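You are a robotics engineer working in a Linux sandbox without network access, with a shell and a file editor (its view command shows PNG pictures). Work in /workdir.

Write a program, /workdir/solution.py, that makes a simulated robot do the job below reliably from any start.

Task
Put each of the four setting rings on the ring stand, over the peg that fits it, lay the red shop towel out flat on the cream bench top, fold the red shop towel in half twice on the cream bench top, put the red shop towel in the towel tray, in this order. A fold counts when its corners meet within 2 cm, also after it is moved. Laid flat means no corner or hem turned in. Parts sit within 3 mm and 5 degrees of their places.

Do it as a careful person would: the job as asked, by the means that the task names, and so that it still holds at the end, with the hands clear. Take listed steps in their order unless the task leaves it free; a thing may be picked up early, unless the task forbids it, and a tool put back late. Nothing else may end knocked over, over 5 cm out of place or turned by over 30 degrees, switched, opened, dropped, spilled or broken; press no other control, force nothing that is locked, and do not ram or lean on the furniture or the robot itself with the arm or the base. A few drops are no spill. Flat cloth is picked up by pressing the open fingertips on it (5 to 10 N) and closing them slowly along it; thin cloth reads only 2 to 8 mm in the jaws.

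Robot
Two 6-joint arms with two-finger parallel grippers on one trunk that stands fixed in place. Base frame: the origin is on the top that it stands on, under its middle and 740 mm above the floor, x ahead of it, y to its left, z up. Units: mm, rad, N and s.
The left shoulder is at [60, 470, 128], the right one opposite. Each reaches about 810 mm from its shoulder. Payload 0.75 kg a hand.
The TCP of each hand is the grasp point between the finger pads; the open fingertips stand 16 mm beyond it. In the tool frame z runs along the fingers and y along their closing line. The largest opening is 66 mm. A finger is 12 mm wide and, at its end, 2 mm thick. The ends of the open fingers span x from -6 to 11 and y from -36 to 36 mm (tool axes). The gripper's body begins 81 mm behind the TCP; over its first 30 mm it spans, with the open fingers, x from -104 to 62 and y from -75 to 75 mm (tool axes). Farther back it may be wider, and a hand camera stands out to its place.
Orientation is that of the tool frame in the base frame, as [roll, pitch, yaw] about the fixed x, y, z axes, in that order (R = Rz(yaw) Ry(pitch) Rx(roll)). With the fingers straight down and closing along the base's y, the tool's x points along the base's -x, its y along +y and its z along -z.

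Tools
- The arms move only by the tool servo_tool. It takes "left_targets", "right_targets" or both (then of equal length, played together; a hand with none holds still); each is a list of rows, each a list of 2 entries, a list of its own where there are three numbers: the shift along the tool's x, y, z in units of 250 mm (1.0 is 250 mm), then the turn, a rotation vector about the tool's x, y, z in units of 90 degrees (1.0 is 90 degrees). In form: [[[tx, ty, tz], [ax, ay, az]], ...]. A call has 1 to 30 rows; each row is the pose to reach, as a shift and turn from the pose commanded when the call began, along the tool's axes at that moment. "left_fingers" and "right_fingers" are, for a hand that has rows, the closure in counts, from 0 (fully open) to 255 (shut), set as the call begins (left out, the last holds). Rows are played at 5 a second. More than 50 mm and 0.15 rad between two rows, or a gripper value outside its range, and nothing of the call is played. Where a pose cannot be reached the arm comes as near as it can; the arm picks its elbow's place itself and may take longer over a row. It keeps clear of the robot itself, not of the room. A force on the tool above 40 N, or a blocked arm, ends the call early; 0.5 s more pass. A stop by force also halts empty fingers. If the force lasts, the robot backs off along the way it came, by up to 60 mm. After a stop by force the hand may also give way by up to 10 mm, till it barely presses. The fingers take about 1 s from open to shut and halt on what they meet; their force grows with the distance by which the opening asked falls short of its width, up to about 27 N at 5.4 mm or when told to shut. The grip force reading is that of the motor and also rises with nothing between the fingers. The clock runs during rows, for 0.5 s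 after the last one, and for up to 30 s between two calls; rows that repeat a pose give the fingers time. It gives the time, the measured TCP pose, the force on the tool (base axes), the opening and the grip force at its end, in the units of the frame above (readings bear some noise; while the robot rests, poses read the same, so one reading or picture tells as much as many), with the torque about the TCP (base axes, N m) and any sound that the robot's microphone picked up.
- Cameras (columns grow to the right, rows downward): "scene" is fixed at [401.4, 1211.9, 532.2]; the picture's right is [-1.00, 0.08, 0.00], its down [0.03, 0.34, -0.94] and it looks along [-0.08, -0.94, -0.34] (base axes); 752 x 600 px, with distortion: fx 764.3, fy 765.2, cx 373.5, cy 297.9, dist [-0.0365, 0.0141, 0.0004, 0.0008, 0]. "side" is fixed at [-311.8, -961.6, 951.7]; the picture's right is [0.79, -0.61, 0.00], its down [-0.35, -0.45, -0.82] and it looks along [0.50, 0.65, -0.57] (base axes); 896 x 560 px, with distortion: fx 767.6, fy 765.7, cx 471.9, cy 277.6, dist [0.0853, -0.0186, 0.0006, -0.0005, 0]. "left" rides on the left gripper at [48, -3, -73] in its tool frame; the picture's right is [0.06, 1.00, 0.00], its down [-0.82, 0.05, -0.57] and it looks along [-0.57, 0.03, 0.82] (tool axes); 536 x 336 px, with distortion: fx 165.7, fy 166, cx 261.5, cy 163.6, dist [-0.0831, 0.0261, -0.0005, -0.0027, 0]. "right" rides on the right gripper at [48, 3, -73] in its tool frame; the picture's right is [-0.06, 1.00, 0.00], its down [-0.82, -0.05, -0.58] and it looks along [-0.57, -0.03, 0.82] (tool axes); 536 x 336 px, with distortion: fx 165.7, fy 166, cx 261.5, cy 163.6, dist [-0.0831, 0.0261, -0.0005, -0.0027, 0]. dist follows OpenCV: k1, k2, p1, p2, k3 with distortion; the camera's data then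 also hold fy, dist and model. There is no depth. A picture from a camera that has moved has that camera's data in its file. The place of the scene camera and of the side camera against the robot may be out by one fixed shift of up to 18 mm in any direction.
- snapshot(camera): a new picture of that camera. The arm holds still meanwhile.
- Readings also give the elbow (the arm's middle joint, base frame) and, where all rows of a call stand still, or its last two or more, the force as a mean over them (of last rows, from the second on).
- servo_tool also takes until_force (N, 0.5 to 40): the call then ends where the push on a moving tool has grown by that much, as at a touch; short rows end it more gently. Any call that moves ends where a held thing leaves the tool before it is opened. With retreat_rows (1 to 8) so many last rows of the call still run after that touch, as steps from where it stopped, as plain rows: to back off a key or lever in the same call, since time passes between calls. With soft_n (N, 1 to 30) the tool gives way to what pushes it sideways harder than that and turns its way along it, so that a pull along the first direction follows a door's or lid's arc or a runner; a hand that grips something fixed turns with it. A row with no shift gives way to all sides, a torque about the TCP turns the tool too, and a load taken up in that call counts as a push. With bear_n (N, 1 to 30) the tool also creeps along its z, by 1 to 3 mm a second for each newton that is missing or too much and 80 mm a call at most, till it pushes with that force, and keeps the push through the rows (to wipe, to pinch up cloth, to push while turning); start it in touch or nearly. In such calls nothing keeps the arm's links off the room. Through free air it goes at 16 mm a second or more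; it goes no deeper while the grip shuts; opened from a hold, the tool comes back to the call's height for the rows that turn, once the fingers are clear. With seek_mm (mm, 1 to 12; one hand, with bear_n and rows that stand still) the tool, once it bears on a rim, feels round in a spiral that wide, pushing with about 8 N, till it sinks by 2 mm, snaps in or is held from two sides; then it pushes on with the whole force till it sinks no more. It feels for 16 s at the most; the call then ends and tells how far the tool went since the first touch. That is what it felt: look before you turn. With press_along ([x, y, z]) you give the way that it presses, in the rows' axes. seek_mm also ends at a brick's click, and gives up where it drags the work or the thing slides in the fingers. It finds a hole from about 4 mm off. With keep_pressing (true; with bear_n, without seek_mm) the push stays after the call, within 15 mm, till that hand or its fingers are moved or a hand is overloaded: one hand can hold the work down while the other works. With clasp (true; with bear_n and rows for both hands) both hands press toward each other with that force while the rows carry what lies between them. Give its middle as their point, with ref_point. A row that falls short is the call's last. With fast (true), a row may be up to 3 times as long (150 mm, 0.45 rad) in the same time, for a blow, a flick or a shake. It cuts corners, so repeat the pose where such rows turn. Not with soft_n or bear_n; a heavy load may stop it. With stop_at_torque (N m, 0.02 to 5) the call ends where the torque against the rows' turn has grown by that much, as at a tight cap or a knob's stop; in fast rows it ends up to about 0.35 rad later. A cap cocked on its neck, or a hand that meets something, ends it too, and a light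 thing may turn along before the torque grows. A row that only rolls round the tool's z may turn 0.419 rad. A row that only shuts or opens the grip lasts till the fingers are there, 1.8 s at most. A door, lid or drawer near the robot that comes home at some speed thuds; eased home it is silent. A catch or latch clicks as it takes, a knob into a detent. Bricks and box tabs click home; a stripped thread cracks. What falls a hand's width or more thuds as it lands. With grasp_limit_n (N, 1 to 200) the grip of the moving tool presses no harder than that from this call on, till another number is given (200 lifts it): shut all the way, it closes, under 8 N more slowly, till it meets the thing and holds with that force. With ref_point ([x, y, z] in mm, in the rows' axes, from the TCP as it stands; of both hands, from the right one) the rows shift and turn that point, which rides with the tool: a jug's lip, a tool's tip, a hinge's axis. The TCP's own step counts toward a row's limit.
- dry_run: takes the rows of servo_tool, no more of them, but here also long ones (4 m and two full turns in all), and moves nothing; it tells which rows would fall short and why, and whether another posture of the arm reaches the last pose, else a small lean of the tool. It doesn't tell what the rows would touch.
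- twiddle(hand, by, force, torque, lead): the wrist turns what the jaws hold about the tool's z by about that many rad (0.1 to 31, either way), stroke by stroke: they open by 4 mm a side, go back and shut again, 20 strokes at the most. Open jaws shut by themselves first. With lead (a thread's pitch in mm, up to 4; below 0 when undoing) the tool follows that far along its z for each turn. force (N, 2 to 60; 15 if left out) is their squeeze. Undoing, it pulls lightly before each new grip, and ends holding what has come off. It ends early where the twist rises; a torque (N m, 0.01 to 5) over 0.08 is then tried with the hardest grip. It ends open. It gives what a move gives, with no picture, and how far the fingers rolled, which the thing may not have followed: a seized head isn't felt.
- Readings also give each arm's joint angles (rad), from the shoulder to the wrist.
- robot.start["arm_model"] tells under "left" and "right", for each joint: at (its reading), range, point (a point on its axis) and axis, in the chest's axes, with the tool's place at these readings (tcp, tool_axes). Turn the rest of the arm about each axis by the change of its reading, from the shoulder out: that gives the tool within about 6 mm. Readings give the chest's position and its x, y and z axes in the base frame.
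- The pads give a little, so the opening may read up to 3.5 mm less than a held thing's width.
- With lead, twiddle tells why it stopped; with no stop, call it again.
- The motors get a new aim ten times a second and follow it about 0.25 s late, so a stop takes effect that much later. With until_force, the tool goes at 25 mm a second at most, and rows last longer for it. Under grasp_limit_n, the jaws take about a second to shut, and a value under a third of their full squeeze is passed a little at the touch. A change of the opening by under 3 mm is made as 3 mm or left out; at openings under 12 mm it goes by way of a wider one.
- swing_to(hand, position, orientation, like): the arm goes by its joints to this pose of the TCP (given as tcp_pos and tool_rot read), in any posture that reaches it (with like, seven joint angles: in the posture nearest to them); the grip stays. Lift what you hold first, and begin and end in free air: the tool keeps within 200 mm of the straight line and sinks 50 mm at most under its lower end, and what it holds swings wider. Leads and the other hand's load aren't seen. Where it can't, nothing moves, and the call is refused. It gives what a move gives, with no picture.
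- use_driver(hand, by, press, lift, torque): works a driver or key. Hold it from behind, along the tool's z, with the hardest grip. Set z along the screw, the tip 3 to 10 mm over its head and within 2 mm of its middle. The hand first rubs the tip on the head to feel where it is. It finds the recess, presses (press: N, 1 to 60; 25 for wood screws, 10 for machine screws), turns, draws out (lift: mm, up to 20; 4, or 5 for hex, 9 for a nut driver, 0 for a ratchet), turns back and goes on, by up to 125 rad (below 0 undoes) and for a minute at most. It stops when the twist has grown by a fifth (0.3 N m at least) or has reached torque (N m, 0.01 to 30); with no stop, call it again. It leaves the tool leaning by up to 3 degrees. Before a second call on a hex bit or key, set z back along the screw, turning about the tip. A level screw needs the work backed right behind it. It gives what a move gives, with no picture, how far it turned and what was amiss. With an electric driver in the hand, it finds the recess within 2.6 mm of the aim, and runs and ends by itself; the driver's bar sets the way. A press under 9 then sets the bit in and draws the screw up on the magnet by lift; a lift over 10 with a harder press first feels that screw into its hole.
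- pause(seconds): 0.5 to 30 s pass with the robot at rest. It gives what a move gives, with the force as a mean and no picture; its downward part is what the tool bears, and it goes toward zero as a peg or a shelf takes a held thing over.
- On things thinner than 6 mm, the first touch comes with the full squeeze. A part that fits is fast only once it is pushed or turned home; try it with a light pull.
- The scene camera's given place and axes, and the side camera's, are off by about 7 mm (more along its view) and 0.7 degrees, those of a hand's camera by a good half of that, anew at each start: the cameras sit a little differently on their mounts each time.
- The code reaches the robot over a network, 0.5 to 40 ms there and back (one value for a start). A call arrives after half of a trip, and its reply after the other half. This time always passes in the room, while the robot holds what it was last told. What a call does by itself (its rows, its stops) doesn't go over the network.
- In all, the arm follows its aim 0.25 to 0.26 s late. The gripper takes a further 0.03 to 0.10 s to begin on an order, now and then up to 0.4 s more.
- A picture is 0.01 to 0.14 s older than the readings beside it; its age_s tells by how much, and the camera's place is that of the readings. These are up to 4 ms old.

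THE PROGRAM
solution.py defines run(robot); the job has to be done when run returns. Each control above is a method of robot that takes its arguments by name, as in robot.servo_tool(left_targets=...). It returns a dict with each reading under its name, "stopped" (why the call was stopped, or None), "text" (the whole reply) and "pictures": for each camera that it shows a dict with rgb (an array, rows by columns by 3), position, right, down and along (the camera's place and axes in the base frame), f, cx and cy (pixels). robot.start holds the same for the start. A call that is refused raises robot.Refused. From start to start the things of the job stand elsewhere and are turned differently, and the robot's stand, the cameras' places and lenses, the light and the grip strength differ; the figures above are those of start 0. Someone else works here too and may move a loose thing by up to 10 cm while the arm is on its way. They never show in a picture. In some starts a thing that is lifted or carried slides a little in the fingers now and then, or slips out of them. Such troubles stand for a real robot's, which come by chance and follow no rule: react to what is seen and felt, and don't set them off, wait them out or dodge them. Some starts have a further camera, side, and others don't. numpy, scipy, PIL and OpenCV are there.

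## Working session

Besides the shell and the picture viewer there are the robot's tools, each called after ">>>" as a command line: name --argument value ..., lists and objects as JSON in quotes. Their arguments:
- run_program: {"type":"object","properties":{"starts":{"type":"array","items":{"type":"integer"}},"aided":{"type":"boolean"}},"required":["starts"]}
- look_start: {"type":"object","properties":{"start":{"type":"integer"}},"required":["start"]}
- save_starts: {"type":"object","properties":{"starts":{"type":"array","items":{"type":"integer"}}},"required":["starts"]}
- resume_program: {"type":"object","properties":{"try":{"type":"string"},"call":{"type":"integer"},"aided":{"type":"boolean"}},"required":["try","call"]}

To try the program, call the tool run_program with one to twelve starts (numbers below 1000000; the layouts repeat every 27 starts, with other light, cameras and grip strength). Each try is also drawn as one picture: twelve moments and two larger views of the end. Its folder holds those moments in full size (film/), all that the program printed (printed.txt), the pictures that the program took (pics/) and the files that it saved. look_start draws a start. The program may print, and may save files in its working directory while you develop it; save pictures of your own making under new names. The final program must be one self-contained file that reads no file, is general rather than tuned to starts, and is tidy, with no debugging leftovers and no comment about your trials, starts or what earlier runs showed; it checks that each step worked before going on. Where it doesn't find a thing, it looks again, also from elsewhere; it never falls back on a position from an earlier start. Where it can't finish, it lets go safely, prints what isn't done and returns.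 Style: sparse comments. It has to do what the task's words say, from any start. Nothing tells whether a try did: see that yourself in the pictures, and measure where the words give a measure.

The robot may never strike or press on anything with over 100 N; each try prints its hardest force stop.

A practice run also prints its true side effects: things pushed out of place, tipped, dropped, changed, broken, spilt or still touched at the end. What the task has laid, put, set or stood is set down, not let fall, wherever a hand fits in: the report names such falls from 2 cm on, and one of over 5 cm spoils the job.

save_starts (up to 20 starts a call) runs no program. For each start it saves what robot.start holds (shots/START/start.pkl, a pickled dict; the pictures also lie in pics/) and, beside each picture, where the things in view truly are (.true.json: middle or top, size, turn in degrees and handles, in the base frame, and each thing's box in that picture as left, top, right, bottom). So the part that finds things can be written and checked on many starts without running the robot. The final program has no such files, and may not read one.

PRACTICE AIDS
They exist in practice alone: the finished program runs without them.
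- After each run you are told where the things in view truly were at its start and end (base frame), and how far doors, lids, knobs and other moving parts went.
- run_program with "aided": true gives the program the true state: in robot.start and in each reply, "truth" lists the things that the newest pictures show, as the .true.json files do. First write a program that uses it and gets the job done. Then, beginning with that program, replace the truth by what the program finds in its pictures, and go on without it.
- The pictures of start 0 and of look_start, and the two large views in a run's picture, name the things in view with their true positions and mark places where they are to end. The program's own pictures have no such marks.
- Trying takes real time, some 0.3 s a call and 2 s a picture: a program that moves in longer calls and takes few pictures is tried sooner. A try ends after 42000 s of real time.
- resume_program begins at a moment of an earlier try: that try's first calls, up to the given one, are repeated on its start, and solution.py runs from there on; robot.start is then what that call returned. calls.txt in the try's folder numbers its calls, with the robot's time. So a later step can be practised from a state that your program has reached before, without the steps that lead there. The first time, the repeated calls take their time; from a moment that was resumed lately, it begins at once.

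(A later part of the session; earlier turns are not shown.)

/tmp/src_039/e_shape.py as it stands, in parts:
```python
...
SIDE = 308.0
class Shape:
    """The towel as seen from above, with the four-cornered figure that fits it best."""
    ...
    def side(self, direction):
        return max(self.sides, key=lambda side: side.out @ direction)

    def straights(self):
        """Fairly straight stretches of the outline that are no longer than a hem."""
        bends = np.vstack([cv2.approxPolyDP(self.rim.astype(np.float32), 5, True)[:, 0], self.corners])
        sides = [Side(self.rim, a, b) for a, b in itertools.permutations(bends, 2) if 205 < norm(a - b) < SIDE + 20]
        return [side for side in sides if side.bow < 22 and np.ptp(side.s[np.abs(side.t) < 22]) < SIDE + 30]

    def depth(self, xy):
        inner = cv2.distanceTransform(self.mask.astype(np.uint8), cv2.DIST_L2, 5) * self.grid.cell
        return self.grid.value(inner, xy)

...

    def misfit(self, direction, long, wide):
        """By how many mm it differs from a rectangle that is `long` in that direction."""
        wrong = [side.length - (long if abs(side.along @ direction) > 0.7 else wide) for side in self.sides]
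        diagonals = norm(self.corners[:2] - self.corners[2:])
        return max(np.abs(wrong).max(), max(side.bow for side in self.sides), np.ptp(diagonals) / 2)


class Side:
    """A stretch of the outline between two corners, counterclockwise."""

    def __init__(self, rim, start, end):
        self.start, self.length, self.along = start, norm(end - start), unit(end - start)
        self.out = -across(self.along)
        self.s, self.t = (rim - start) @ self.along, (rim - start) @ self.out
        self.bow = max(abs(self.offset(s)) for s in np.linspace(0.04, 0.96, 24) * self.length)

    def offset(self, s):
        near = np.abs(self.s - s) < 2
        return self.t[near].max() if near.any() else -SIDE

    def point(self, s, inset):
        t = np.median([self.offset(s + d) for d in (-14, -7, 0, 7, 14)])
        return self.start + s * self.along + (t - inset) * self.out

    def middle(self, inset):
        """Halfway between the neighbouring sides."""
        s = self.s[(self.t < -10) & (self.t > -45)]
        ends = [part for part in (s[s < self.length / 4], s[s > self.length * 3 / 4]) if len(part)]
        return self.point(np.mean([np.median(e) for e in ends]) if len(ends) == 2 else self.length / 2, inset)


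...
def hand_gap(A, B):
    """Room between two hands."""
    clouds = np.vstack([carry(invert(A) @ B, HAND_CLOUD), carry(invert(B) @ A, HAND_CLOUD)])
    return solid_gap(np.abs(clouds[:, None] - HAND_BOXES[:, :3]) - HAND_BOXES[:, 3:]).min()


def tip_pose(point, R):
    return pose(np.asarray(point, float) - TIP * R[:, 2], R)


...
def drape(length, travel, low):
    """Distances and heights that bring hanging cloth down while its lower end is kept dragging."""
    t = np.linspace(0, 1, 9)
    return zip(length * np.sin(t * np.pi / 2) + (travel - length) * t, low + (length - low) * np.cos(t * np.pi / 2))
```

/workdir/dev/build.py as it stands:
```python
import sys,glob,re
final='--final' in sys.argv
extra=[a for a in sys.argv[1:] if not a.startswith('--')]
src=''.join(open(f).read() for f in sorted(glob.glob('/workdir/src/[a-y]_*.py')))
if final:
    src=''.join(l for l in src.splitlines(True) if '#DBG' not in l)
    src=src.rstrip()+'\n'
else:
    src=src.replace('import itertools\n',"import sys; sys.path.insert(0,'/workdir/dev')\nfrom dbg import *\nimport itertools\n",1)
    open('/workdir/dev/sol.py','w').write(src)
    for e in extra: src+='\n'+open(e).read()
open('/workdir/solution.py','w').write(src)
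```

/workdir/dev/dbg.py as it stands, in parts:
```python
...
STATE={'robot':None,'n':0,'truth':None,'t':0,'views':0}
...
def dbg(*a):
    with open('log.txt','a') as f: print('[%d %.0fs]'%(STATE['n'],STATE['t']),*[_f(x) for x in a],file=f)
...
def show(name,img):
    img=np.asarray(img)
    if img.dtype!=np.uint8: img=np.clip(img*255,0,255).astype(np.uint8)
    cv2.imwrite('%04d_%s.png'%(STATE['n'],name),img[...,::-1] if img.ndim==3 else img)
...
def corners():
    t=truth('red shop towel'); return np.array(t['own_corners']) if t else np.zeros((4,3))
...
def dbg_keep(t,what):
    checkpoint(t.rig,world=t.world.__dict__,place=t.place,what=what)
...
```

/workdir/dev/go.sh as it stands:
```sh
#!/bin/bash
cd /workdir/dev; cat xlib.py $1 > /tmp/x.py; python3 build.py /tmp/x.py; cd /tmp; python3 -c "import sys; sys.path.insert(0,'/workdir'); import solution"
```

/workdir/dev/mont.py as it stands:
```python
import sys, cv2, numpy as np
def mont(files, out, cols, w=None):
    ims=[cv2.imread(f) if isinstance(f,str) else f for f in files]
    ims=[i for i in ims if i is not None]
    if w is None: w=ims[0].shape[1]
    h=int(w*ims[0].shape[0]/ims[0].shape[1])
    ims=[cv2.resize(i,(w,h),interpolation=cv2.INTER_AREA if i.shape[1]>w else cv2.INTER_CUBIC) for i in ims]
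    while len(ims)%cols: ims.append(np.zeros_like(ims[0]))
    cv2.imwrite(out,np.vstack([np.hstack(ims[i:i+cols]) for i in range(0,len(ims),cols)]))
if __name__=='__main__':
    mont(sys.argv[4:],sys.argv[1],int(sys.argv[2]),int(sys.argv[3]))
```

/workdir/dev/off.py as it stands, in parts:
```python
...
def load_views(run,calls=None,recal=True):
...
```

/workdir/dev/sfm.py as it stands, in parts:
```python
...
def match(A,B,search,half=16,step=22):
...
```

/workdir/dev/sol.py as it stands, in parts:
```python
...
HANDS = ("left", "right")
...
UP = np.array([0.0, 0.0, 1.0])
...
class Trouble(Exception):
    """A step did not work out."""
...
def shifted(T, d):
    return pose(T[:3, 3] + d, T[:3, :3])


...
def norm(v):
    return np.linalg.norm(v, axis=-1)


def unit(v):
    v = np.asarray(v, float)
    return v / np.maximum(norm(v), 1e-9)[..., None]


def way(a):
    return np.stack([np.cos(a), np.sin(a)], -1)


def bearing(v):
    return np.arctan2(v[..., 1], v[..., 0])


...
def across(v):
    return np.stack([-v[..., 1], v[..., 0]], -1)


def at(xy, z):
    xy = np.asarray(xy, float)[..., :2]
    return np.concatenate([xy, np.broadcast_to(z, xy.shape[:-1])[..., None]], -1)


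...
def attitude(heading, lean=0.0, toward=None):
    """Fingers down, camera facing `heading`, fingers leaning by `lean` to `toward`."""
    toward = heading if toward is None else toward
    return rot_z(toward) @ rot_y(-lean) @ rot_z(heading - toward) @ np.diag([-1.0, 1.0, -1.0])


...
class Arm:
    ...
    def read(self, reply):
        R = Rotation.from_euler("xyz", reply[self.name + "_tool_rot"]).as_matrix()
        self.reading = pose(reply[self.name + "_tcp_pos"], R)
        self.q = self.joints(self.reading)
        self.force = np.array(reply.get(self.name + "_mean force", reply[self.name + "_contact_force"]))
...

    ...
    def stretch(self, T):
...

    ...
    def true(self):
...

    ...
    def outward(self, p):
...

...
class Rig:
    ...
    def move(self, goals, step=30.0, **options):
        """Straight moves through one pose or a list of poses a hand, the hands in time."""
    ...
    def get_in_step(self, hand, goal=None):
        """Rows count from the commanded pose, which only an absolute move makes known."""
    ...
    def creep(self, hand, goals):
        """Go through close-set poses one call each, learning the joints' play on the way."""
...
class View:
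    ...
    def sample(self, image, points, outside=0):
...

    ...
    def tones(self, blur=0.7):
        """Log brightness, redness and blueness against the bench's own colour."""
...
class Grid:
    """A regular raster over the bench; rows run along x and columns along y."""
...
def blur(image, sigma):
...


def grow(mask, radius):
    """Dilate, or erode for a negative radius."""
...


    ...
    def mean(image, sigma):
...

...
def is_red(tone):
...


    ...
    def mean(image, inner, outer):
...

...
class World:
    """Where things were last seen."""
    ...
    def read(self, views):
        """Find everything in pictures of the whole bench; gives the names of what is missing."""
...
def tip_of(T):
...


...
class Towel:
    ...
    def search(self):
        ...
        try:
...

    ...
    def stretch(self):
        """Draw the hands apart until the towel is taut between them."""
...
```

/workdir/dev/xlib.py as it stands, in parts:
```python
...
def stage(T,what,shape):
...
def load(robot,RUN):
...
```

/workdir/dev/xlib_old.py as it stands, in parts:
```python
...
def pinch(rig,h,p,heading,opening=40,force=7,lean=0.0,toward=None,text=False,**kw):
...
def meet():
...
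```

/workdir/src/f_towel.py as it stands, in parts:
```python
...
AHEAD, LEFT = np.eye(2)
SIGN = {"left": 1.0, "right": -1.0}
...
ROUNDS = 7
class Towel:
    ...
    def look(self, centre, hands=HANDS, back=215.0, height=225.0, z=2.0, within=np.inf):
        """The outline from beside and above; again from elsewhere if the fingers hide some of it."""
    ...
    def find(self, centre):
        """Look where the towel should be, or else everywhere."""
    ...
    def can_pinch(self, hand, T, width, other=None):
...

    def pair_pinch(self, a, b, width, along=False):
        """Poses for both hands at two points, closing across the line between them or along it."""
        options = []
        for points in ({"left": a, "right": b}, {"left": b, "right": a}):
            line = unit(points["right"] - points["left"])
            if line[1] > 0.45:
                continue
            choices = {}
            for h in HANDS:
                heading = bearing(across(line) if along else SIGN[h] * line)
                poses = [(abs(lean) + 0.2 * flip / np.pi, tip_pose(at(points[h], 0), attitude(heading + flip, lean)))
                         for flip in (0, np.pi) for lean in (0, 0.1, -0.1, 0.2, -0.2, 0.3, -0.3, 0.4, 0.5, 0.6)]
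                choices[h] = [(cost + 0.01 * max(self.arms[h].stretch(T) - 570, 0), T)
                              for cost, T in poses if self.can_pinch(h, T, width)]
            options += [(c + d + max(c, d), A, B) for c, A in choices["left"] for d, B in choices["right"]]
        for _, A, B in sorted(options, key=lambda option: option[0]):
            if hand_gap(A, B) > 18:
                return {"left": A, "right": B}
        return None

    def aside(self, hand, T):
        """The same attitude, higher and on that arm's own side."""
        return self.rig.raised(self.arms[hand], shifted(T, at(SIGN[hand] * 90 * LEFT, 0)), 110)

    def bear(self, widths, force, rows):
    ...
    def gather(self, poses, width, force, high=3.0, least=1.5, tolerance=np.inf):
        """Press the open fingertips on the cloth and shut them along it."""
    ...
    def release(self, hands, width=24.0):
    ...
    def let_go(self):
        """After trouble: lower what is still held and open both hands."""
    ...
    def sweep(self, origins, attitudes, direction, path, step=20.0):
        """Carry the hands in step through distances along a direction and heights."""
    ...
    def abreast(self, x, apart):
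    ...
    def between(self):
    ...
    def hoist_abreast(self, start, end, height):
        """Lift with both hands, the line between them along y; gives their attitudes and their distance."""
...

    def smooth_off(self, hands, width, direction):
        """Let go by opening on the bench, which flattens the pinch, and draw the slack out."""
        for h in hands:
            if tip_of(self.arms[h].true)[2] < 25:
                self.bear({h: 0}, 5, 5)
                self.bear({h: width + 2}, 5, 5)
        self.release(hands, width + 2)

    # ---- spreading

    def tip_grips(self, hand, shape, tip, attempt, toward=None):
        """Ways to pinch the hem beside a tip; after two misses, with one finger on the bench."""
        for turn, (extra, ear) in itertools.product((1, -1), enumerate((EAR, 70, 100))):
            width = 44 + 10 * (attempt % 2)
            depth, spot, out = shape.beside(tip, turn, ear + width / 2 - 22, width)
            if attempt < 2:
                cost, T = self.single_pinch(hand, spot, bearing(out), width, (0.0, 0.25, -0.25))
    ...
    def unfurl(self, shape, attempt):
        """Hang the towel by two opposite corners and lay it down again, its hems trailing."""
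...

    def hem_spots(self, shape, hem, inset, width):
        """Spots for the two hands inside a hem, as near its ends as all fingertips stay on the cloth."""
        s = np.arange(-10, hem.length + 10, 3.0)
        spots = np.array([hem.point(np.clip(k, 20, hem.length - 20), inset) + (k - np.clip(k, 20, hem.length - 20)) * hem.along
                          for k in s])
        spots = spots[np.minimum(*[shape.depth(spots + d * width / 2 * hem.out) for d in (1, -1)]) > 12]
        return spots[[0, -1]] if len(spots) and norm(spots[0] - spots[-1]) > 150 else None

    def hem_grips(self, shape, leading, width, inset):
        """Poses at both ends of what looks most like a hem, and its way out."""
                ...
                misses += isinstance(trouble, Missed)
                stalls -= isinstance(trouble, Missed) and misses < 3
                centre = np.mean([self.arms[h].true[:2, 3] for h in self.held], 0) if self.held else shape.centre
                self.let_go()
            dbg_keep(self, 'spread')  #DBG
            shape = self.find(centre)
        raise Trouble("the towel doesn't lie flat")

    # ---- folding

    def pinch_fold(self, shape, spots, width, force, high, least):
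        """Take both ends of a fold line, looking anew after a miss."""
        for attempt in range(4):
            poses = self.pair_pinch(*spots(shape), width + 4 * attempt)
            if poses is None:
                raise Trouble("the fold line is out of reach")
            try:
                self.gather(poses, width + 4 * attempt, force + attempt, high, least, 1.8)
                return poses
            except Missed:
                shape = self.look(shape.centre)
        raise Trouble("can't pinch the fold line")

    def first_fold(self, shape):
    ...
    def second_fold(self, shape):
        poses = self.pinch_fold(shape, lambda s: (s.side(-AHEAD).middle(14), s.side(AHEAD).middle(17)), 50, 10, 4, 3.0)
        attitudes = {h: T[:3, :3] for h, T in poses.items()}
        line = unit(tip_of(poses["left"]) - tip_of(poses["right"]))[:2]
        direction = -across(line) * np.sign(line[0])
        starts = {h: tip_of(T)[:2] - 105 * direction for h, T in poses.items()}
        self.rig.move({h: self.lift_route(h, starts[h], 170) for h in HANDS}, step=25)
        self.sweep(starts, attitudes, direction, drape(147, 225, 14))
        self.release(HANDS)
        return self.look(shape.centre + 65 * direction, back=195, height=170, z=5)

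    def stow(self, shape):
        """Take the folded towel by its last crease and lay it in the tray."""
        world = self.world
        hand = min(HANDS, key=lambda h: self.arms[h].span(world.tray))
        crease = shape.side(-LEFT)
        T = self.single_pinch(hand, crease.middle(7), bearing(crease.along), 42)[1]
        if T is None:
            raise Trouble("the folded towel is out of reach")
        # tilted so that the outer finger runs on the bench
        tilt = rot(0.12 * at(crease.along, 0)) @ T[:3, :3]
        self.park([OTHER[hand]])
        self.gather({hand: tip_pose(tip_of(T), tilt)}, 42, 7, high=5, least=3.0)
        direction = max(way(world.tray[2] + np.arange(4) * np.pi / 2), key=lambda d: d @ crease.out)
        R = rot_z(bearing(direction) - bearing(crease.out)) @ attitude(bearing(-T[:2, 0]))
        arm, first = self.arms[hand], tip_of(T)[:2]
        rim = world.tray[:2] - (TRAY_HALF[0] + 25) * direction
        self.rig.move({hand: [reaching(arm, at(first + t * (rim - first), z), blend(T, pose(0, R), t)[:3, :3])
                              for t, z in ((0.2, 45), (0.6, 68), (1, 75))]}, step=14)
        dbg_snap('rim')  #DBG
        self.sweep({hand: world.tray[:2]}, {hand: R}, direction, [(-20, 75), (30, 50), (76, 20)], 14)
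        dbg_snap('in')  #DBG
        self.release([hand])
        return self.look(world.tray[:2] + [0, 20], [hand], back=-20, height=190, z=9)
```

View /tmp/m.png

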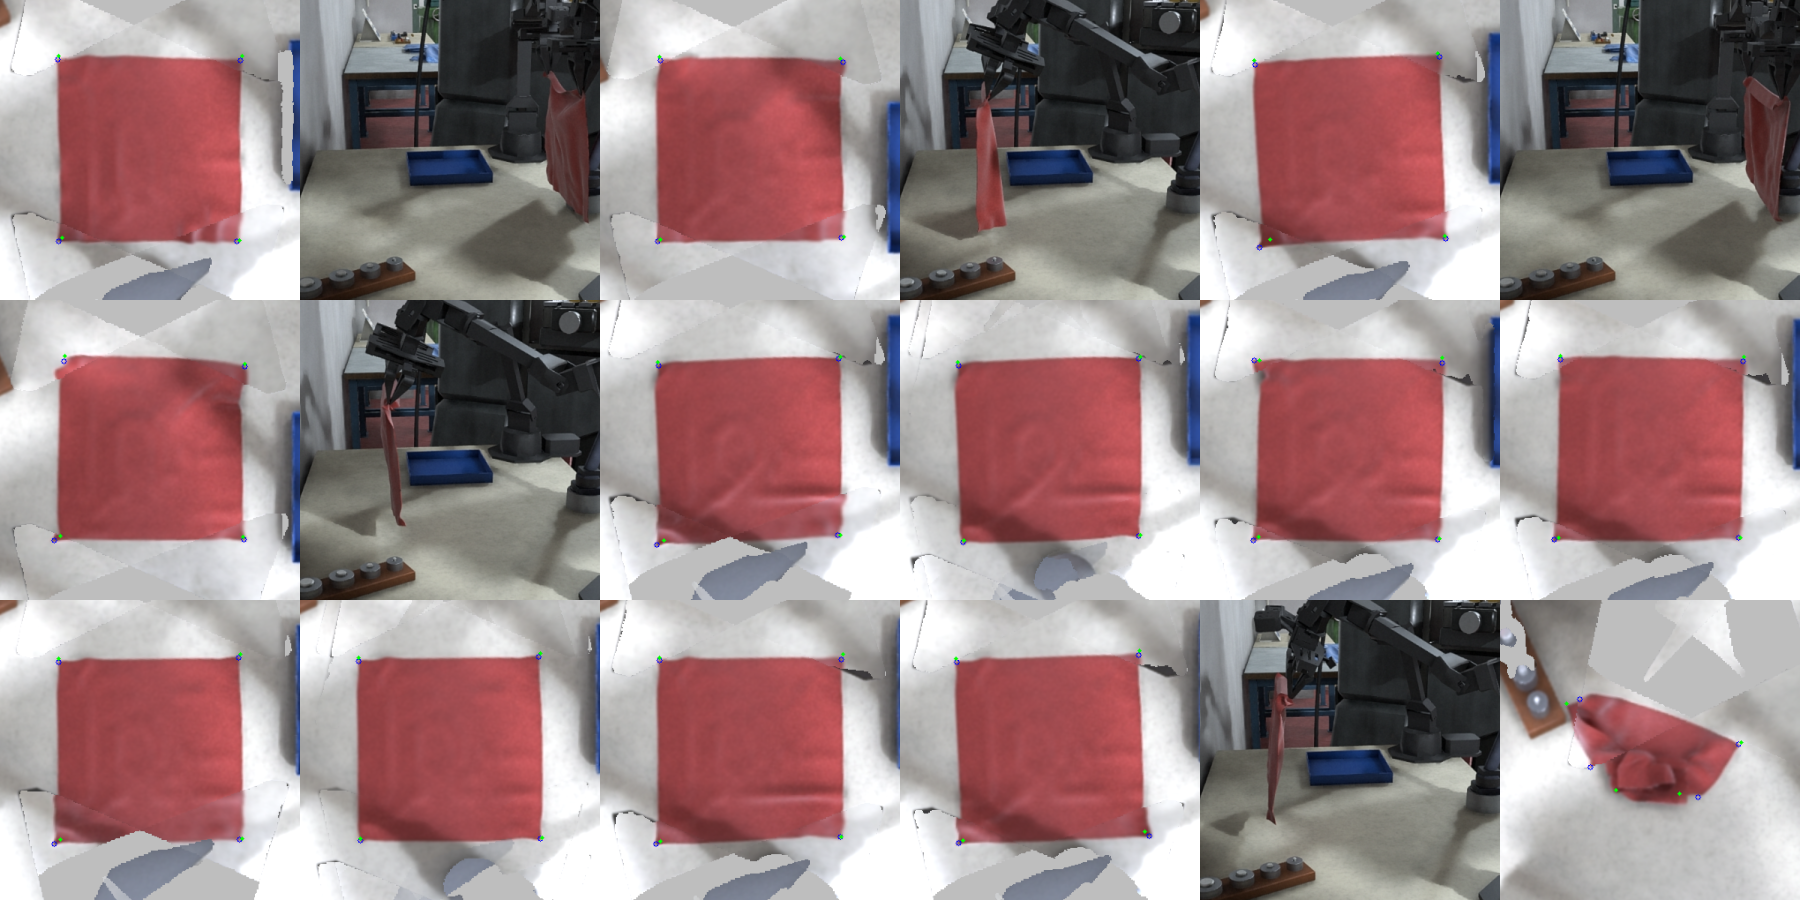

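```bash
cd /workdir && python3 - <<'E'
p='src/e_shape.py'; s=open(p).read()
a=s.index("    def misfit(self"); b=s.index("class Side:")
s=s[:a]+'''    def box(self):
        """Where the lines of the four sides meet."""
        lines = [side.line() for side in self.sides]
        return np.array([np.linalg.lstsq([a[:2], b[:2]], [a[2], b[2]], rcond=None)[0]
                         for a, b in zip(lines, lines[1:] + lines[:1])])

    def measure(self):
        """The lengths of the sides, the most that a corner lacks and the most that a side strays."""
        box = self.box()
        lacks = max(norm(self.rim - corner).min() for corner in box)
        strays = max(Side(self.rim, box[k - 1], box[k]).bow for k in range(4))
        return norm(box - np.roll(box, 1, 0)), lacks, strays


'''+s[b:]
s=s.replace('''    def point(self, s, inset):''','''    def line(self):
        """Outward normal and offset of the line along the middle of this stretch."""
        s = np.linspace(0.15, 0.85, 20) * self.length
        slope, offset = np.polyfit(s, [self.offset(k) for k in s], 1)
        normal = unit(self.out - slope * self.along)
        return np.r_[normal, normal @ (self.start + offset * self.out)]

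    def point(self, s, inset):''')
open(p,'w').write(s)
E
cd dev && python3 build.py && cat > t13.py <<'E'
from off import *
import glob,re
out=[]
for d in sys.argv[1:]:
  for run in sorted(glob.glob('/workdir/runs/'+d)):
    cks=glob.glob(run+'/ck_last.pkl')
    if not cks: continue
    x=pickle.load(open(cks[0],'rb'))['extra']; w=World({}); w.__dict__.update(x['world'])
    L=[(int(re.match(r'\[(\d+)',l).group(1)),l) for l in open(run+'/log.txt') if 'shape area' in l]
    for n,l in L:
        m=re.search(r'true (\[\[.*\]\]) (\S+) (\S+)',l); op=float(m.group(2))
        if op<0.88: continue
        V=load_views(run,range(n-6,n+1)); s=Shape(V,w,2.0); C=np.array(eval(m.group(1)))
        ln,lacks,strays=s.measure(); tl=norm(C[:,:2]-np.roll(C[:,:2],1,0))
        out.append((op,'%s:%d open %.2f top %s true sides %s z %s | len %s lacks %.0f strays %.0f hid %d'%(run.split('/')[-1],n,op,m.group(3),tl.round().astype(int),C[:,2],ln.round().astype(int),lacks,strays,len(s.hidden))))
for o in sorted(out): print(o[1])
E
python3 t13.py '039*' '040*' '042*' 2>&1 | tail -50
```

```text
039_start13:444 open 0.88 top 21.00 true sides [306 280 222 298] z [1 1 4 7] | len [293 257 308 325] lacks 17 strays 12 hid 0
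039_start14:385 open 0.88 top 13.00 true sides [311 251 309 232] z [1 3 6 3] | len [267 312 284 309] lacks 6 strays 6 hid 0
039_start14:364 open 0.89 top 11.00 true sides [312 244 302 241] z [1 3 7 3] | len [276 315 278 301] lacks 6 strays 5 hid 0
039_start2:487 open 0.89 top 25.00 true sides [309 303 267 226] z [1 1 2 2] | len [270 299 307 316] lacks 24 strays 27 hid 0
040_start18:428 open 0.89 top 29.00 true sides [263 314 306 287] z [3 1 4 1] | len [256 313 317 312] lacks 12 strays 11 hid 0
039_start12:410 open 0.90 top 17.00 true sides [213 270 244 288] z [ 1  1  2 10] | len [284 311 301 310] lacks 26 strays 59 hid 0
039_start12:431 open 0.91 top 16.00 true sides [215 271 250 289] z [ 1  1  2 11] | len [287 309 309 314] lacks 30 strays 308 hid 0
039_start5:499 open 0.91 top 21.00 true sides [314 250 254 311] z [1 6 1 4] | len [299 314 314 282] lacks 29 strays 46 hid 0
039_start12:380 open 0.92 top 22.00 true sides [300 281 217 298] z [1 1 2 1] | len [317 250 314 339] lacks 24 strays 308 hid 0
039_start12:452 open 0.92 top 17.00 true sides [216 272 250 288] z [ 1  1  4 11] | len [285 308 312 314] lacks 30 strays 308 hid 0
039_start12:473 open 0.92 top 17.00 true sides [216 271 249 287] z [ 1  1  4 11] | len [285 305 312 314] lacks 31 strays 308 hid 0
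039_start2:517 open 0.92 top 20.00 true sides [220 305 311 289] z [1 1 1 1] | len [316 272 306 328] lacks 19 strays 39 hid 0
039_start13:468 open 0.93 top 15.00 true sides [293 291 280 302] z [1 1 4 6] | len [296 169 318 253] lacks 8 strays 49 hid 236
039_start13:471 open 0.93 top 15.00 true sides [293 291 280 302] z [1 1 4 6] | len [302 303 298 305] lacks 15 strays 10 hid 0
039_start12:350 open 0.94 top 15.00 true sides [236 307 300 268] z [1 2 1 2] | len [305 317 310 294] lacks 41 strays 53 hid 0
039_start2:547 open 0.94 top 16.00 true sides [241 309 300 274] z [1 5 1 1] | len [314 296 312 307] lacks 23 strays 29 hid 0
039_start22:332 open 0.96 top 12.00 true sides [304 299 307 311] z [6 6 5 1] | len [306 313 306 309] lacks 5 strays 4 hid 0
039_start14:334 open 0.97 top 12.00 true sides [301 310 306 300] z [ 2  5 10  1] | len [306 307 305 310] lacks 8 strays 7 hid 0
042_start18:517 open 0.97 top 11.00 true sides [304 301 304 310] z [11  1  1  1] | len [306 309 306 313] lacks 8 strays 5 hid 44
042_start18:520 open 0.97 top 11.00 true sides [304 301 304 310] z [11  1  1  1] | len [306 304 307 315] lacks 8 strays 6 hid 0
039_start0:357 open 0.98 top 11.00 true sides [273 300 309 285] z [5 4 1 1] | len [315 312 307 307] lacks 24 strays 23 hid 0
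039_start18:394 open 0.98 top 11.00 true sides [309 302 313 313] z [4 1 1 1] | len [304 307 309 315] lacks 8 strays 7 hid 0
039_start1:475 open 0.98 top 13.00 true sides [303 305 310 301] z [7 1 4 1] | len [305 311 312 317] lacks 13 strays 9 hid 0
040_start18:397 open 0.98 top 11.00 true sides [309 302 313 313] z [4 1 1 1] | len [304 308 309 314] lacks 7 strays 6 hid 0
042_start18:397 open 0.98 top 11.00 true sides [309 302 313 313] z [4 1 1 1] | len [303 307 309 316] lacks 7 strays 6 hid 0
042_start18:427 open 0.98 top 10.00 true sides [311 313 304 308] z [3 1 5 1] | len [312 314 305 309] lacks 9 strays 9 hid 0
042_start18:487 open 0.98 top 15.00 true sides [306 311 294 307] z [12  7  3  1] | len [313 316 301 302] lacks 13 strays 13 hid 0
042_start18:541 open 0.98 top 13.00 true sides [301 307 308 310] z [ 8  1  1 10] | len [304 312 308 310] lacks 7 strays 11 hid 0
042_start18:630 open 0.98 top 13.00 true sides [308 309 307 311] z [ 7 13  1  1] | len [310 310 308 312] lacks 6 strays 8 hid 0
042_start18:457 open 0.99 top 19.00 true sides [306 297 311 312] z [19  6  2  1] | len [310 310 308 317] lacks 8 strays 5 hid 0
042_start18:562 open 0.99 top 8.00 true sides [309 309 308 311] z [8 1 1 1] | len [312 312 304 311] lacks 5 strays 4 hid 0
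042_start18:585 open 0.99 top 9.00 true sides [308 308 313 309] z [9 1 1 1] | len [304 316 304 307] lacks 5 strays 14 hid 82
042_start18:588 open 0.99 top 9.00 true sides [308 308 313 309] z [9 1 1 1] | len [309 312 307 309] lacks 5 strays 4 hid 0
042_start18:609 open 0.99 top 10.00 true sides [312 308 310 312] z [6 1 1 1] | len [312 298 313 315] lacks 5 strays 4 hid 0
```

```bash
cd /workdir && python3 - <<'E'
p='src/f_towel.py'; s=open(p).read()
a=s.index("    def pair_pinch(self"); b=s.index("    def aside(self")
s=s[:a]+'''    def pair_pinch(self, a, b, width, fussy=1.0):
        """Poses for both hands at two points, closing across the line between them; `fussy` keeps the first upright."""
        options = []
        for points in ({"left": a, "right": b}, {"left": b, "right": a}):
            line = unit(points["right"] - points["left"])
            if line[1] > 0.45:
                continue
            choices = {}
            for h in HANDS:
                poses = [((fussy if points[h] is a else 1) * (abs(lean) + 3 * lean ** 2) + 0.2 * flip / np.pi,
                          tip_pose(at(points[h], 0), attitude(bearing(SIGN[h] * line) + flip, lean)))
                         for flip in (0, np.pi) for lean in (0, 0.1, -0.1, 0.2, -0.2, 0.3, -0.3, 0.4, -0.4, 0.5, 0.6)]
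                choices[h] = [(cost + 0.01 * max(self.arms[h].stretch(T) - 570, 0), T)
                              for cost, T in poses if self.can_pinch(h, T, width)]
            options += [(c + d, A, B) for c, A in choices["left"] for d, B in choices["right"]]
        for _, A, B in sorted(options, key=lambda option: option[0]):
            if hand_gap(A, B) > 18:
                return {"left": A, "right": B}
        return None

'''+s[b:]
a=s.index("    def hem_spots(self"); b=s.index("    # ---- folding")
s=s[:a]+'''    def hem_grips(self, shape, leading, width, inset, ear):
        """Poses near both ends of what looks most like a hem, and its way out."""
        def merit(hem):
            return min(hem.length, SIDE) - 3 * hem.bow - 50 * max(hem.out @ leading, 0) + 8 * hem.out[0]

        for hem in sorted(shape.straights(), key=merit, reverse=True):
            spots = np.array([hem.point(s, inset) for s in np.linspace(ear, hem.length - ear, 80)])
            spots = spots[shape.depth(spots - width / 2 * hem.out) > 12]
            poses = self.pair_pinch(spots[0], spots[-1], width) if len(spots) > 50 else None
            dbg('  hem', hem.start, 'length', hem.length, 'bow', hem.bow, 'out', hem.out, merit(hem), poses is not None)  #DBG
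            if poses is not None:
                return poses, hem.out
        return None, None

    def lay_by_hem(self, poses, out, width, inset):
        """Lift the towel by one hem and draw it out with that hem first; gives the way it went."""
        self.gather(poses, width, 8)
        direction = AHEAD * np.sign(across(out) @ self.between()[:2])
        start, end = (90.0, 480.0) if direction[0] > 0 else (500.0, 130.0)
        length, travel = SIDE - inset - 15, abs(end - start)
        attitudes, apart = self.hoist_abreast(start, end, length + 45)
        dbg_snap('hang3')  #DBG
        path = [(5, length + 10), (50, length - 20), (110, length - 55), (travel - 20, 22), (travel, 9)]
        self.sweep(self.abreast(start, apart), attitudes, direction, path)
        self.smooth_off(width)
        return direction

    def spread(self, shape):
        """Gives the towel's outline once it lies flat."""
        leading, centre, misses, stalls, best = np.zeros(2), shape.centre, 0, 0, 0.0
        for attempt in range(ROUNDS):
            dbg('spread', attempt, 'area', shape.area, shape.measure())  #DBG
            if shape.is_flat() and abs(shape.side(AHEAD).out[1]) < 0.35:
                return shape
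            stalls, best = (0, shape.area) if shape.area > min(best + 0.04, 0.8) else (stalls + 1, best)
            width = 38 + 6 * min(misses, 2)
            inset = width / 2 + (4 if shape.area > 0.75 else 12)
            poses, out = None, None
            if shape.area > 0.4 and stalls < 2:
                poses, out = self.hem_grips(shape, leading, width, inset, 20 + 7 * (misses % 3))
            try:
                if poses is not None:
                    leading = self.lay_by_hem(poses, out, width, inset)
                    centre = self.place + [25 + 50 * leading[0], 0]
                else:
                    self.unfurl(shape, misses)
                    leading, centre, best = AHEAD, self.place + [100, 0], 0.0
                misses = 0
            except Trouble as trouble:
                dbg('TROUBLE', trouble)  #DBG
                misses += isinstance(trouble, Missed)
                stalls -= isinstance(trouble, Missed) and misses < 3
                centre = np.mean([self.arms[h].true[:2, 3] for h in self.held], 0) if self.held else shape.centre
                self.let_go()
            dbg_keep(self, 'spread')  #DBG
            shape = self.find(centre)
        raise Trouble("the towel doesn't lie flat")

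'''+s[b:]
a=s.index("    def smooth_off(self"); b=s.index("    # ---- spreading")
s=s[:a]+'''    def smooth_off(self, width):
        """Let go by opening on the bench, which flattens the pinch."""
        self.bear({h: 0 for h in HANDS}, 5, 5)
        self.bear({h: width + 2 for h in HANDS}, 5, 5)
        self.release(HANDS, width + 2)

'''+s[b:]
s=s.replace('''    def pinch_fold(self, shape, spots, width, force, high, least):''','''    def pinch_fold(self, shape, spots, width, force, high, least, fussy=1.0):''')
s=s.replace("poses = self.pair_pinch(*spots(shape), width + 4 * attempt)","poses = self.pair_pinch(*spots(shape), width + 4 * attempt, fussy)")
s=s.replace("(s.side(-AHEAD).middle(14), s.side(AHEAD).middle(17)), 50, 10, 4, 3.0)","(s.side(-AHEAD).middle(18), s.side(AHEAD).middle(12)), 50, 10, 4, 1.5, 5.0)")
s=s.replace("        self.sweep(starts, attitudes, direction, drape(147","        dbg_snap('hang5', 'side')  #DBG\n        self.sweep(starts, attitudes, direction, drape(147")
s=s.replace("dbg_snap('rim')","dbg_snap('rim', 'side')").replace("dbg_snap('in')","dbg_snap('in', 'side')")
open(p,'w').write(s)
p='src/e_shape.py'; s=open(p).read()
s=s.replace('''lacks, strays

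''','''lacks, strays

    def is_flat(self):
        lengths, lacks, strays = self.measure()
        return lengths.min() > 296 and lengths.max() < 325 and max(lacks, strays) < 13

''',1) if False else s.replace('''        return norm(box - np.roll(box, 1, 0)), lacks, strays
''','''        return norm(box - np.roll(box, 1, 0)), lacks, strays

    def is_flat(self):
        lengths, lacks, strays = self.measure()
        return lengths.min() > 296 and lengths.max() < 325 and max(lacks, strays) < 13
''')
open(p,'w').write(s)
E
cat >> dev/dbg.py <<'E'
def dbg_snap(what,cam='scene'):
    if cam not in STATE['robot'].start['pictures']: cam='scene'
    r=STATE['robot'].snapshot(camera=cam); p=r['pictures'][cam]
    if cam=='scene': im=p['rgb'][30:430,176:576]
    else:
        c=corners().mean(0)-p['position']; z=c@p['along']; u=int(p['cx']+p['f']*(c@p['right'])/z); v=int(p['cy']+p['f']*(c@p['down'])/z)-20
        im=cv2.resize(cv2.copyMakeBorder(p['rgb'],100,100,100,100,0)[v:v+200,u:u+200],None,fx=2,fy=2,interpolation=cv2.INTER_CUBIC)
    show(what,np.ascontiguousarray(im)); dbg('  '+what,corners().astype(int).tolist())
E
cat > dev/x_e3.py <<'E'
def run0(robot):
    T=load(robot,'039_start18/ck_394'); shape=T.look(np.array([266.,35]))
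    shape=T.first_fold(shape); stage(T,'fold1',shape)
    shape=T.second_fold(shape); stage(T,'fold2',shape)
    shape=T.stow(shape); stage(T,'tray',shape)
E
cat > dev/last.sh <<'E'
#!/bin/bash
cd /workdir; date; d=$(ls -d runs/* | tail -${1:-1}); for x in $d; do echo $x; grep -v "creep\|checkpoint\|${SKIP:-zzz}" $x/log.txt | cut -c1-${W:-210}; done; python3 dev/mont.py /tmp/m.png ${COLS:-6} ${PX:-300} $(for x in $d; do ls $x/0*.png; done)
E
chmod +x dev/last.sh; dev/go.sh x_e3.py; python3 -c "
import pickle;d=pickle.load(open('/workdir/shots/18/start.pkl','rb'));print(d['pictures'].keys());d=pickle.load(open('/workdir/shots/22/start.pkl','rb'));print(d['pictures'].keys())"
```

```text
dict_keys(['scene', 'right', 'left', 'side'])
dict_keys(['scene', 'right', 'left', 'side'])
```

>>> resume_program --try "039_start18" --call 394 --aided true

```text
start 18: the program ran to its end; ended at 784 s after 111 calls; force stops 0; side effects: none; picture: runs/043_start18/film.png
truly, at the start (base frame, mm): ring stand middle [573.0, 352.0, 21.0], turned 25.0 degrees; tiny setting ring middle [565.0, -458.0, 8.0], turned 111.0 degrees; small setting ring middle [625.0, -298.0, 8.0], turned -117.0 degrees; middle setting ring middle [292.0, -130.0, 8.0], turned 80.0 degrees; large setting ring middle [575.0, 195.0, 8.0], turned 143.0 degrees; red shop towel middle [279.0, 414.0, 19.0], its own corners [[271.0, 399.0, 1.0], [239.0, 345.0, 12.0], [203.0, 372.0, 10.0], [316.0, 544.0, 1.0]], 22% lying open; cream bench top top [335.0, 30.0, 0.0], turned -90.0 degrees; towel tray top [320.0, -320.0, 4.0], turned -90.0 degrees; towel tray middle [320.0, -320.0, 15.0], turned -90.0 degrees
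truly, at the end (base frame, mm): ring stand middle [577.0, 351.0, 21.0], turned 25.0 degrees; tiny setting ring middle [494.0, 312.0, 28.0], turned -145.0 degrees; small setting ring middle [540.0, 334.0, 28.0], turned -30.0 degrees; middle setting ring middle [593.0, 359.0, 28.0], turned 143.0 degrees; large setting ring middle [653.0, 387.0, 28.0], turned -153.0 degrees; red shop towel middle [314.0, -333.0, 8.0], its own corners [[236.0, -271.0, 11.0], [236.0, -261.0, 5.0], [240.0, -253.0, 7.0], [246.0, -250.0, 9.0]], 26% lying open; cream bench top top [335.0, 30.0, 0.0], turned -90.0 degrees; towel tray top [320.0, -320.0, 4.0], turned -90.0 degrees; towel tray middle [320.0, -320.0, 15.0], turned -90.0 degrees
```

```bash
/workdir/dev/last.sh
```

```text
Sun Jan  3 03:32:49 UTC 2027
runs/043_start18
[0 0s] begin 03:27:25 /workdir/runs/043_start18
[397 617s] shape area 1.01 len [302, 306, 310, 308] bow [2, 5, 6, 4] corners [[107, -113], [413, -118], [416, 192], [107, 190]] | true [[112, 185, 4], [108, -117, 1], [421, -122, 1], [421, 191, 1]] 0.98 11.00
[408 633s]   pressed left at [262. 174.] err [ 0.1 -1.9  2. ] closing 0.1 lean 0.00 F 10.91 w 44.00
[408 633s]   pressed right at [ 261. -103.] err [2.4 1.4 1.7] closing -2.3 lean 0.00 F 10.56 w 43.70
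[419 646s]   pressed left at [262. 174.] err [-0.  -0.3  1.8] closing -0.0 lean 0.00 F 10.79 w 44.00
[419 646s]   pressed right at [ 261. -103.] err [-1.2  0.3  1.6] closing 1.2 lean 0.00 F 10.93 w 44.00
[420 652s]   shut left at [262. 174.] err [ 1.  -1.2  1.5] closing 1.0 lean 0.00 F 9.87 w 3.00
[420 652s]   shut right at [ 261. -103.] err [-0.9  0.3  1.5] closing 0.9 lean 0.00 F 9.71 w 2.20
[422 654s]   hoist 0.00 [0. 0.]
[430 671s] shape area 0.52 len [154, 312, 154, 303] bow [3, 6, 1, 1] corners [[224, 190], [226, -122], [380, -116], [379, 187]] | true [[227, 190, 5], [230, -126, 3], [236, -124, 1], [235, 191, 1]] 0.51 17.00
[430 671s] STAGE fold1 [[227, 190, 5], [230, -126, 3], [236, -124, 1], [235, 191, 1]] nearest [9. 7. 7. 9.] max3 317 max2 317 open 0.51
[441 688s]   pressed left at [366.  35.] err [ 1.5 -4.4  2.5] closing -4.4 lean 0.20 F 9.63 w 50.30
[441 688s]   pressed right at [237.  34.] err [1.7 7.3 3. ] closing -7.3 lean 0.00 F 10.58 w 50.00
[452 701s]   pressed left at [366.  35.] err [ 1.  -0.4  2.3] closing -0.4 lean 0.20 F 10.61 w 50.30
[452 701s]   pressed right at [237.  34.] err [-0.8 -4.8  2.8] closing 4.8 lean 0.00 F 11.99 w 49.60
[463 714s]   pressed left at [366.  35.] err [-1.8  3.2  2.1] closing 3.3 lean 0.20 F 12.28 w 50.00
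[463 714s]   pressed right at [237.  34.] err [-0.6  0.9  2.8] closing -0.9 lean 0.00 F 12.35 w 50.00
[474 727s]   pressed left at [366.  35.] err [1.8 0.3 2. ] closing 0.3 lean 0.20 F 11.69 w 50.00
[474 727s]   pressed right at [237.  34.] err [1.2 0.7 2.9] closing -0.6 lean 0.00 F 11.71 w 49.60
[475 730s]   shut left at [366.  35.] err [1.  0.2 2.4] closing 0.2 lean 0.20 F 12.56 w 8.90
[475 730s]   shut right at [237.  34.] err [1.3 1.  2.8] closing -1.0 lean 0.00 F 11.51 w 4.40
[479 735s]   hang5 [[228, 171, 47], [228, 149, 40], [232, 160, 39], [236, 160, 38]]
[486 749s] shape area 0.26 len [154, 157, 146, 156] bow [3, 2, 1, 4] corners [[222, -103], [378, -120], [401, 24], [246, 49]] | true [[247, 45, 7], [244, 40, 1], [248, 47, 3], [253, 51, 5]] 0.26 17.00
[486 749s] STAGE fold2 [[247, 45, 7], [244, 40, 1], [248, 47, 3], [253, 51, 5]] nearest [5. 8. 5. 7.] max3 15 max2 14 open 0.26
[493 764s]   pressed right at [ 301. -107.] err [2.3 2.5 2.5] closing 3.0 lean 0.12 F 9.86 w 41.40
[494 768s]   shut right at [ 301. -107.] err [4.2 4.4 1.6] closing 5.0 lean 0.12 F 9.42 w 10.00
[497 771s]   rim [[236, -87, 7], [233, -86, 1], [235, -78, 3], [240, -74, 5]]
[499 775s]   in [[236, -272, 11], [236, -261, 5], [240, -253, 7], [246, -250, 9]]
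[503 783s] shape area 0.27 len [149, 162, 149, 155] bow [2, 6, 2, 2] corners [[239, -251], [239, -413], [389, -411], [388, -256]] | true [[236, -271, 11], [236, -261, 5], [240, -253, 7], [246, -250, 9]] 0.26 28
[505 784s] shape area 0.27 len [149, 162, 149, 155] bow [2, 6, 2, 3] corners [[239, -251], [239, -414], [388, -411], [388, -256]] | true [[236, -271, 11], [236, -261, 5], [240, -253, 7], [246, -250, 9]] 0.26 28
[505 784s] STAGE tray [[236, -271, 11], [236, -261, 5], [240, -253, 7], [246, -250, 9]] nearest [12.  9.  7.  7.] max3 23 max2 23 open 0.26
```

View /tmp/m.png

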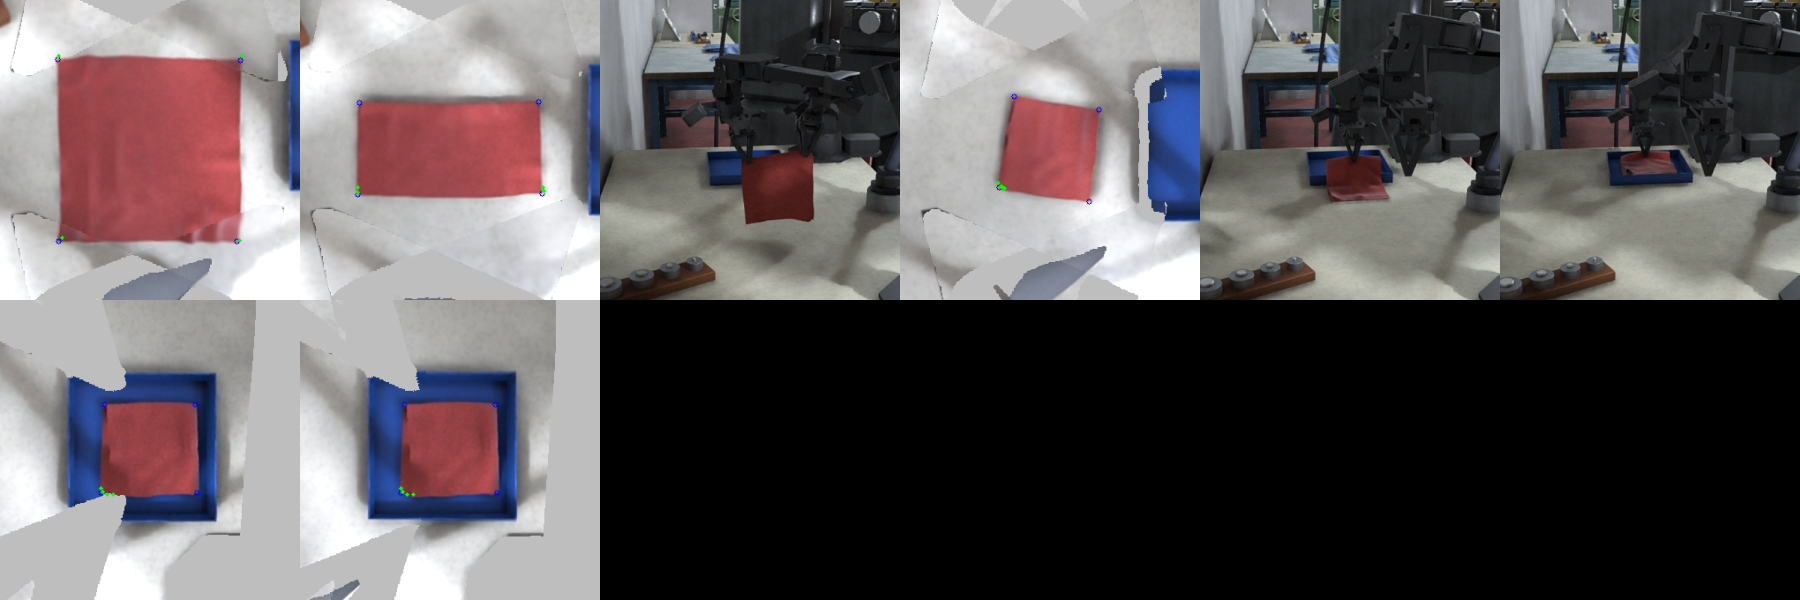

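```bash
cd /workdir && sed -n '/STAGE fold1/,/shut right/p' runs/043_start18/log.txt | cut -c1-120 | tail -43; sed -n '441p;475p' runs/043_start18/calls.txt | cut -c1-600
```

```text
[430 671s] checkpoint 430 03:28:57
[433 678s]     creep [-0.07  0.31 -2.38] 0.31 F [ 1.  -1.3  1.6]
[434 680s]     creep [-0.04 -0.57  0.11] 0.28 F [ 1.2 -0.4  2. ]
[435 681s]     creep [-1.93  1.69 -7.37] 0.28 F [ 3.2 -4.5  1.7]
[436 682s]     creep [-0.01 -0.26  1.72] 0.37 F [-3.9  5.5 -0.5]
[437 683s]     creep [-0.18  1.38 -2.31] 0.33 F [0.1 1.  1.2]
[438 684s]     creep [ 0.02 -1.14  0.11] 0.35 F [0.1 0.5 1.3]
[439 685s]     creep [-0.45 -0.97 -0.62] 0.31 F [0.9 1.3 1.8]
[440 686s]     creep [0.56 2.31 0.68] 0.29 F [-1.5 -6.4  0.9]
[441 688s]   pressed left at [366.  35.] err [ 1.5 -4.4  2.5] closing -4.4 lean 0.20 F 9.63 w 50.30
[441 688s]   pressed right at [237.  34.] err [1.7 7.3 3. ] closing -7.3 lean 0.00 F 10.58 w 50.00
[444 691s]     creep [-0.27  0.21 -3.64] 0.28 F [ 1.1 -1.5  1.2]
[445 692s]     creep [-0.32 -0.07  1.36] 0.36 F [ 0.9 -0.6  1.1]
[446 694s]     creep [-0.25  0.65 -2.5 ] 0.27 F [ 1.  -0.1 -0.2]
[447 695s]     creep [ 1.05 -0.26  0.63] 0.27 F [-5.2  5.3  0.1]
[448 696s]     creep [ 0.37 -0.86 -2.98] 0.32 F [0.4 1.6 2. ]
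[449 697s]     creep [-0.61  0.1  -1.17] 0.34 F [-0.1 -1.   1.6]
[450 698s]     creep [0.21 0.38 1.1 ] 0.31 F [0.  1.1 0.9]
[451 699s]     creep [-0.08 -0.54  0.51] 0.12 F [0.2 1.4 1.3]
[452 701s]   pressed left at [366.  35.] err [ 1.  -0.4  2.3] closing -0.4 lean 0.20 F 10.61 w 50.30
[452 701s]   pressed right at [237.  34.] err [-0.8 -4.8  2.8] closing 4.8 lean 0.00 F 11.99 w 49.60
[455 704s]     creep [-0.91  0.88 -2.35] 0.30 F [ 1.  -0.1  1.7]
[456 706s]     creep [ 0.82  0.28 -0.63] 0.29 F [ 1.6 -0.9  1.3]
[457 707s]     creep [-0.03  0.11  0.75] 0.19 F [ 0.5 -1.2  2.2]
[458 708s]     creep [-0.09  0.42 -1.44] 0.28 F [ 1.2 -2.6  1.7]
[459 709s]     creep [-0.35 -1.94 -5.77] 0.63 F [-1.9 -4.5 -0.2]
[460 710s]     creep [-0.41  1.05  3.2 ] 0.38 F [1.2 0.8 2.2]
[461 711s]     creep [-0.79 -0.31  1.08] 0.22 F [0.9 1.7 1.8]
[462 712s]     creep [-0.78  0.16 -1.72] 0.37 F [-1.  -1.6  2.4]
[463 714s]   pressed left at [366.  35.] err [-1.8  3.2  2.1] closing 3.3 lean 0.20 F 12.28 w 50.00
[463 714s]   pressed right at [237.  34.] err [-0.6  0.9  2.8] closing -0.9 lean 0.00 F 12.35 w 50.00
[466 717s]     creep [ 0.5  -0.6  -3.57] 0.19 F [ 0.6 -0.8  2.3]
[467 718s]     creep [-0.93  0.94 -0.53] 0.44 F [ 0.6 -2.   2.2]
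[468 720s]     creep [-0.53  0.05  0.69] 0.19 F [ 1.  -1.6  2.4]
[469 720s]     creep [-0.05  1.98 -2.13] 0.56 F [-3.8  3.4  2.6]
[470 722s]     creep [ 0.43 -1.59 -2.47] 0.38 F [0.2 0.2 1.4]
[471 723s]     creep [ 0.06 -0.66 -3.89] 0.35 F [0.6 1.8 1.1]
[472 724s]     creep [-0.43 -0.06  2.9 ] 0.28 F [-1.3 -0.6  1.5]
[473 725s]     creep [0.2  1.11 1.67] 0.42 F [-0.6  1.5  1.7]
[474 727s]   pressed left at [366.  35.] err [1.8 0.3 2. ] closing 0.3 lean 0.20 F 11.69 w 50.00
[474 727s]   pressed right at [237.  34.] err [1.2 0.7 2.9] closing -0.6 lean 0.00 F 11.71 w 49.60
[475 730s]   shut left at [366.  35.] err [1.  0.2 2.4] closing 0.2 lean 0.20 F 12.56 w 8.90
[475 730s]   shut right at [237.  34.] err [1.3 1.  2.8] closing -1.0 lean 0.00 F 11.51 w 4.40
441 688.3 s servo_tool
475 730.5 s servo_tool
```

```bash
cd /workdir && cat > dev/x_e4.py <<'E'
def patch(v,c):
    g=Grid(c-45,c+45,0.4); P=g.points(3.0); t=v.sample(v.tones(0.5),P,np.nan); ok=is_red(np.nan_to_num(t)); ok=grow(ok,-6).astype(np.float32)
    l=np.nan_to_num(t[...,0]); m=lambda s: blur(l*ok,s)/(blur(ok,s)+1e-6)
    return (m(1.0)-m(6))*ok
def shift(a,b):
    sc=cv2.matchTemplate(b,a[30:-30,30:-30],cv2.TM_CCORR_NORMED); _,best,_,(x,y)=cv2.minMaxLoc(sc); return np.array([y-30,x-30])*0.4,best
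def run0(robot):
    T=load(robot,'039_start22/ck_354'); rig=T.rig; shape=T.look(np.array([305.,35]))
    poses=T.pair_pinch(shape.side(-AHEAD).middle(18),shape.side(AHEAD).middle(12),50,5.0); W={h:50 for h in HANDS}
    rig.travel({h:T.aside(h,P) for h,P in poses.items()},floor=110,widths=W,rest=0)
    rig.move({h:[shifted(P,60*UP),shifted(P,44*UP)] for h,P in poses.items()},rest=0)
    for style in ('creep','creep','in','in','in','out','out','plain','plain'):
        out={h:at(way(rig.arms[h].outward(P[:3,3])),0) for h,P in poses.items()}
        if style=='creep':
            for h,P in poses.items(): rig.creep(h,[shifted(P,(4+z)*UP) for z in (24,13,6,2)])
        else:
            k={'in':0.35,'out':-0.35,'plain':0}[style]
            rig.move({h:[shifted(P,(6+z)*UP+k*z*out[h]) for z in (34,0)] for h,P in poses.items()},step=6,rest=2)
        A={h:rig.look(h) for h in HANDS}; E0={h:tip_of(A[h].tool)-tip_of(poses[h]) for h in HANDS}; F={h:rig.arms[h].force for h in HANDS}
        T.bear(W,10,8); B={h:rig.look(h) for h in HANDS}
        for h in HANDS:
            c=tip_of(poses[h])[:2]; a,b=patch(A[h],c),patch(B[h],c); s,q=shift(a,b); E1=tip_of(B[h].tool)-tip_of(poses[h])
            dbg(style,h,'hover',E0[h].round(1),'Fy %.1f'%F[h][1],'pressed',E1.round(1),'cloth seems to shift',s,'q %.2f'%q,'-> rel y %.1f'%(E1[1]-s[1]))
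            if style=='creep': show(h,np.hstack([a,b])*12+0.5)
        for h in HANDS: rig.get_in_step(h,shifted(poses[h],44*UP))
    dbg(corners())
E
dev/go.sh x_e4.py
```

```text
(no output)
```

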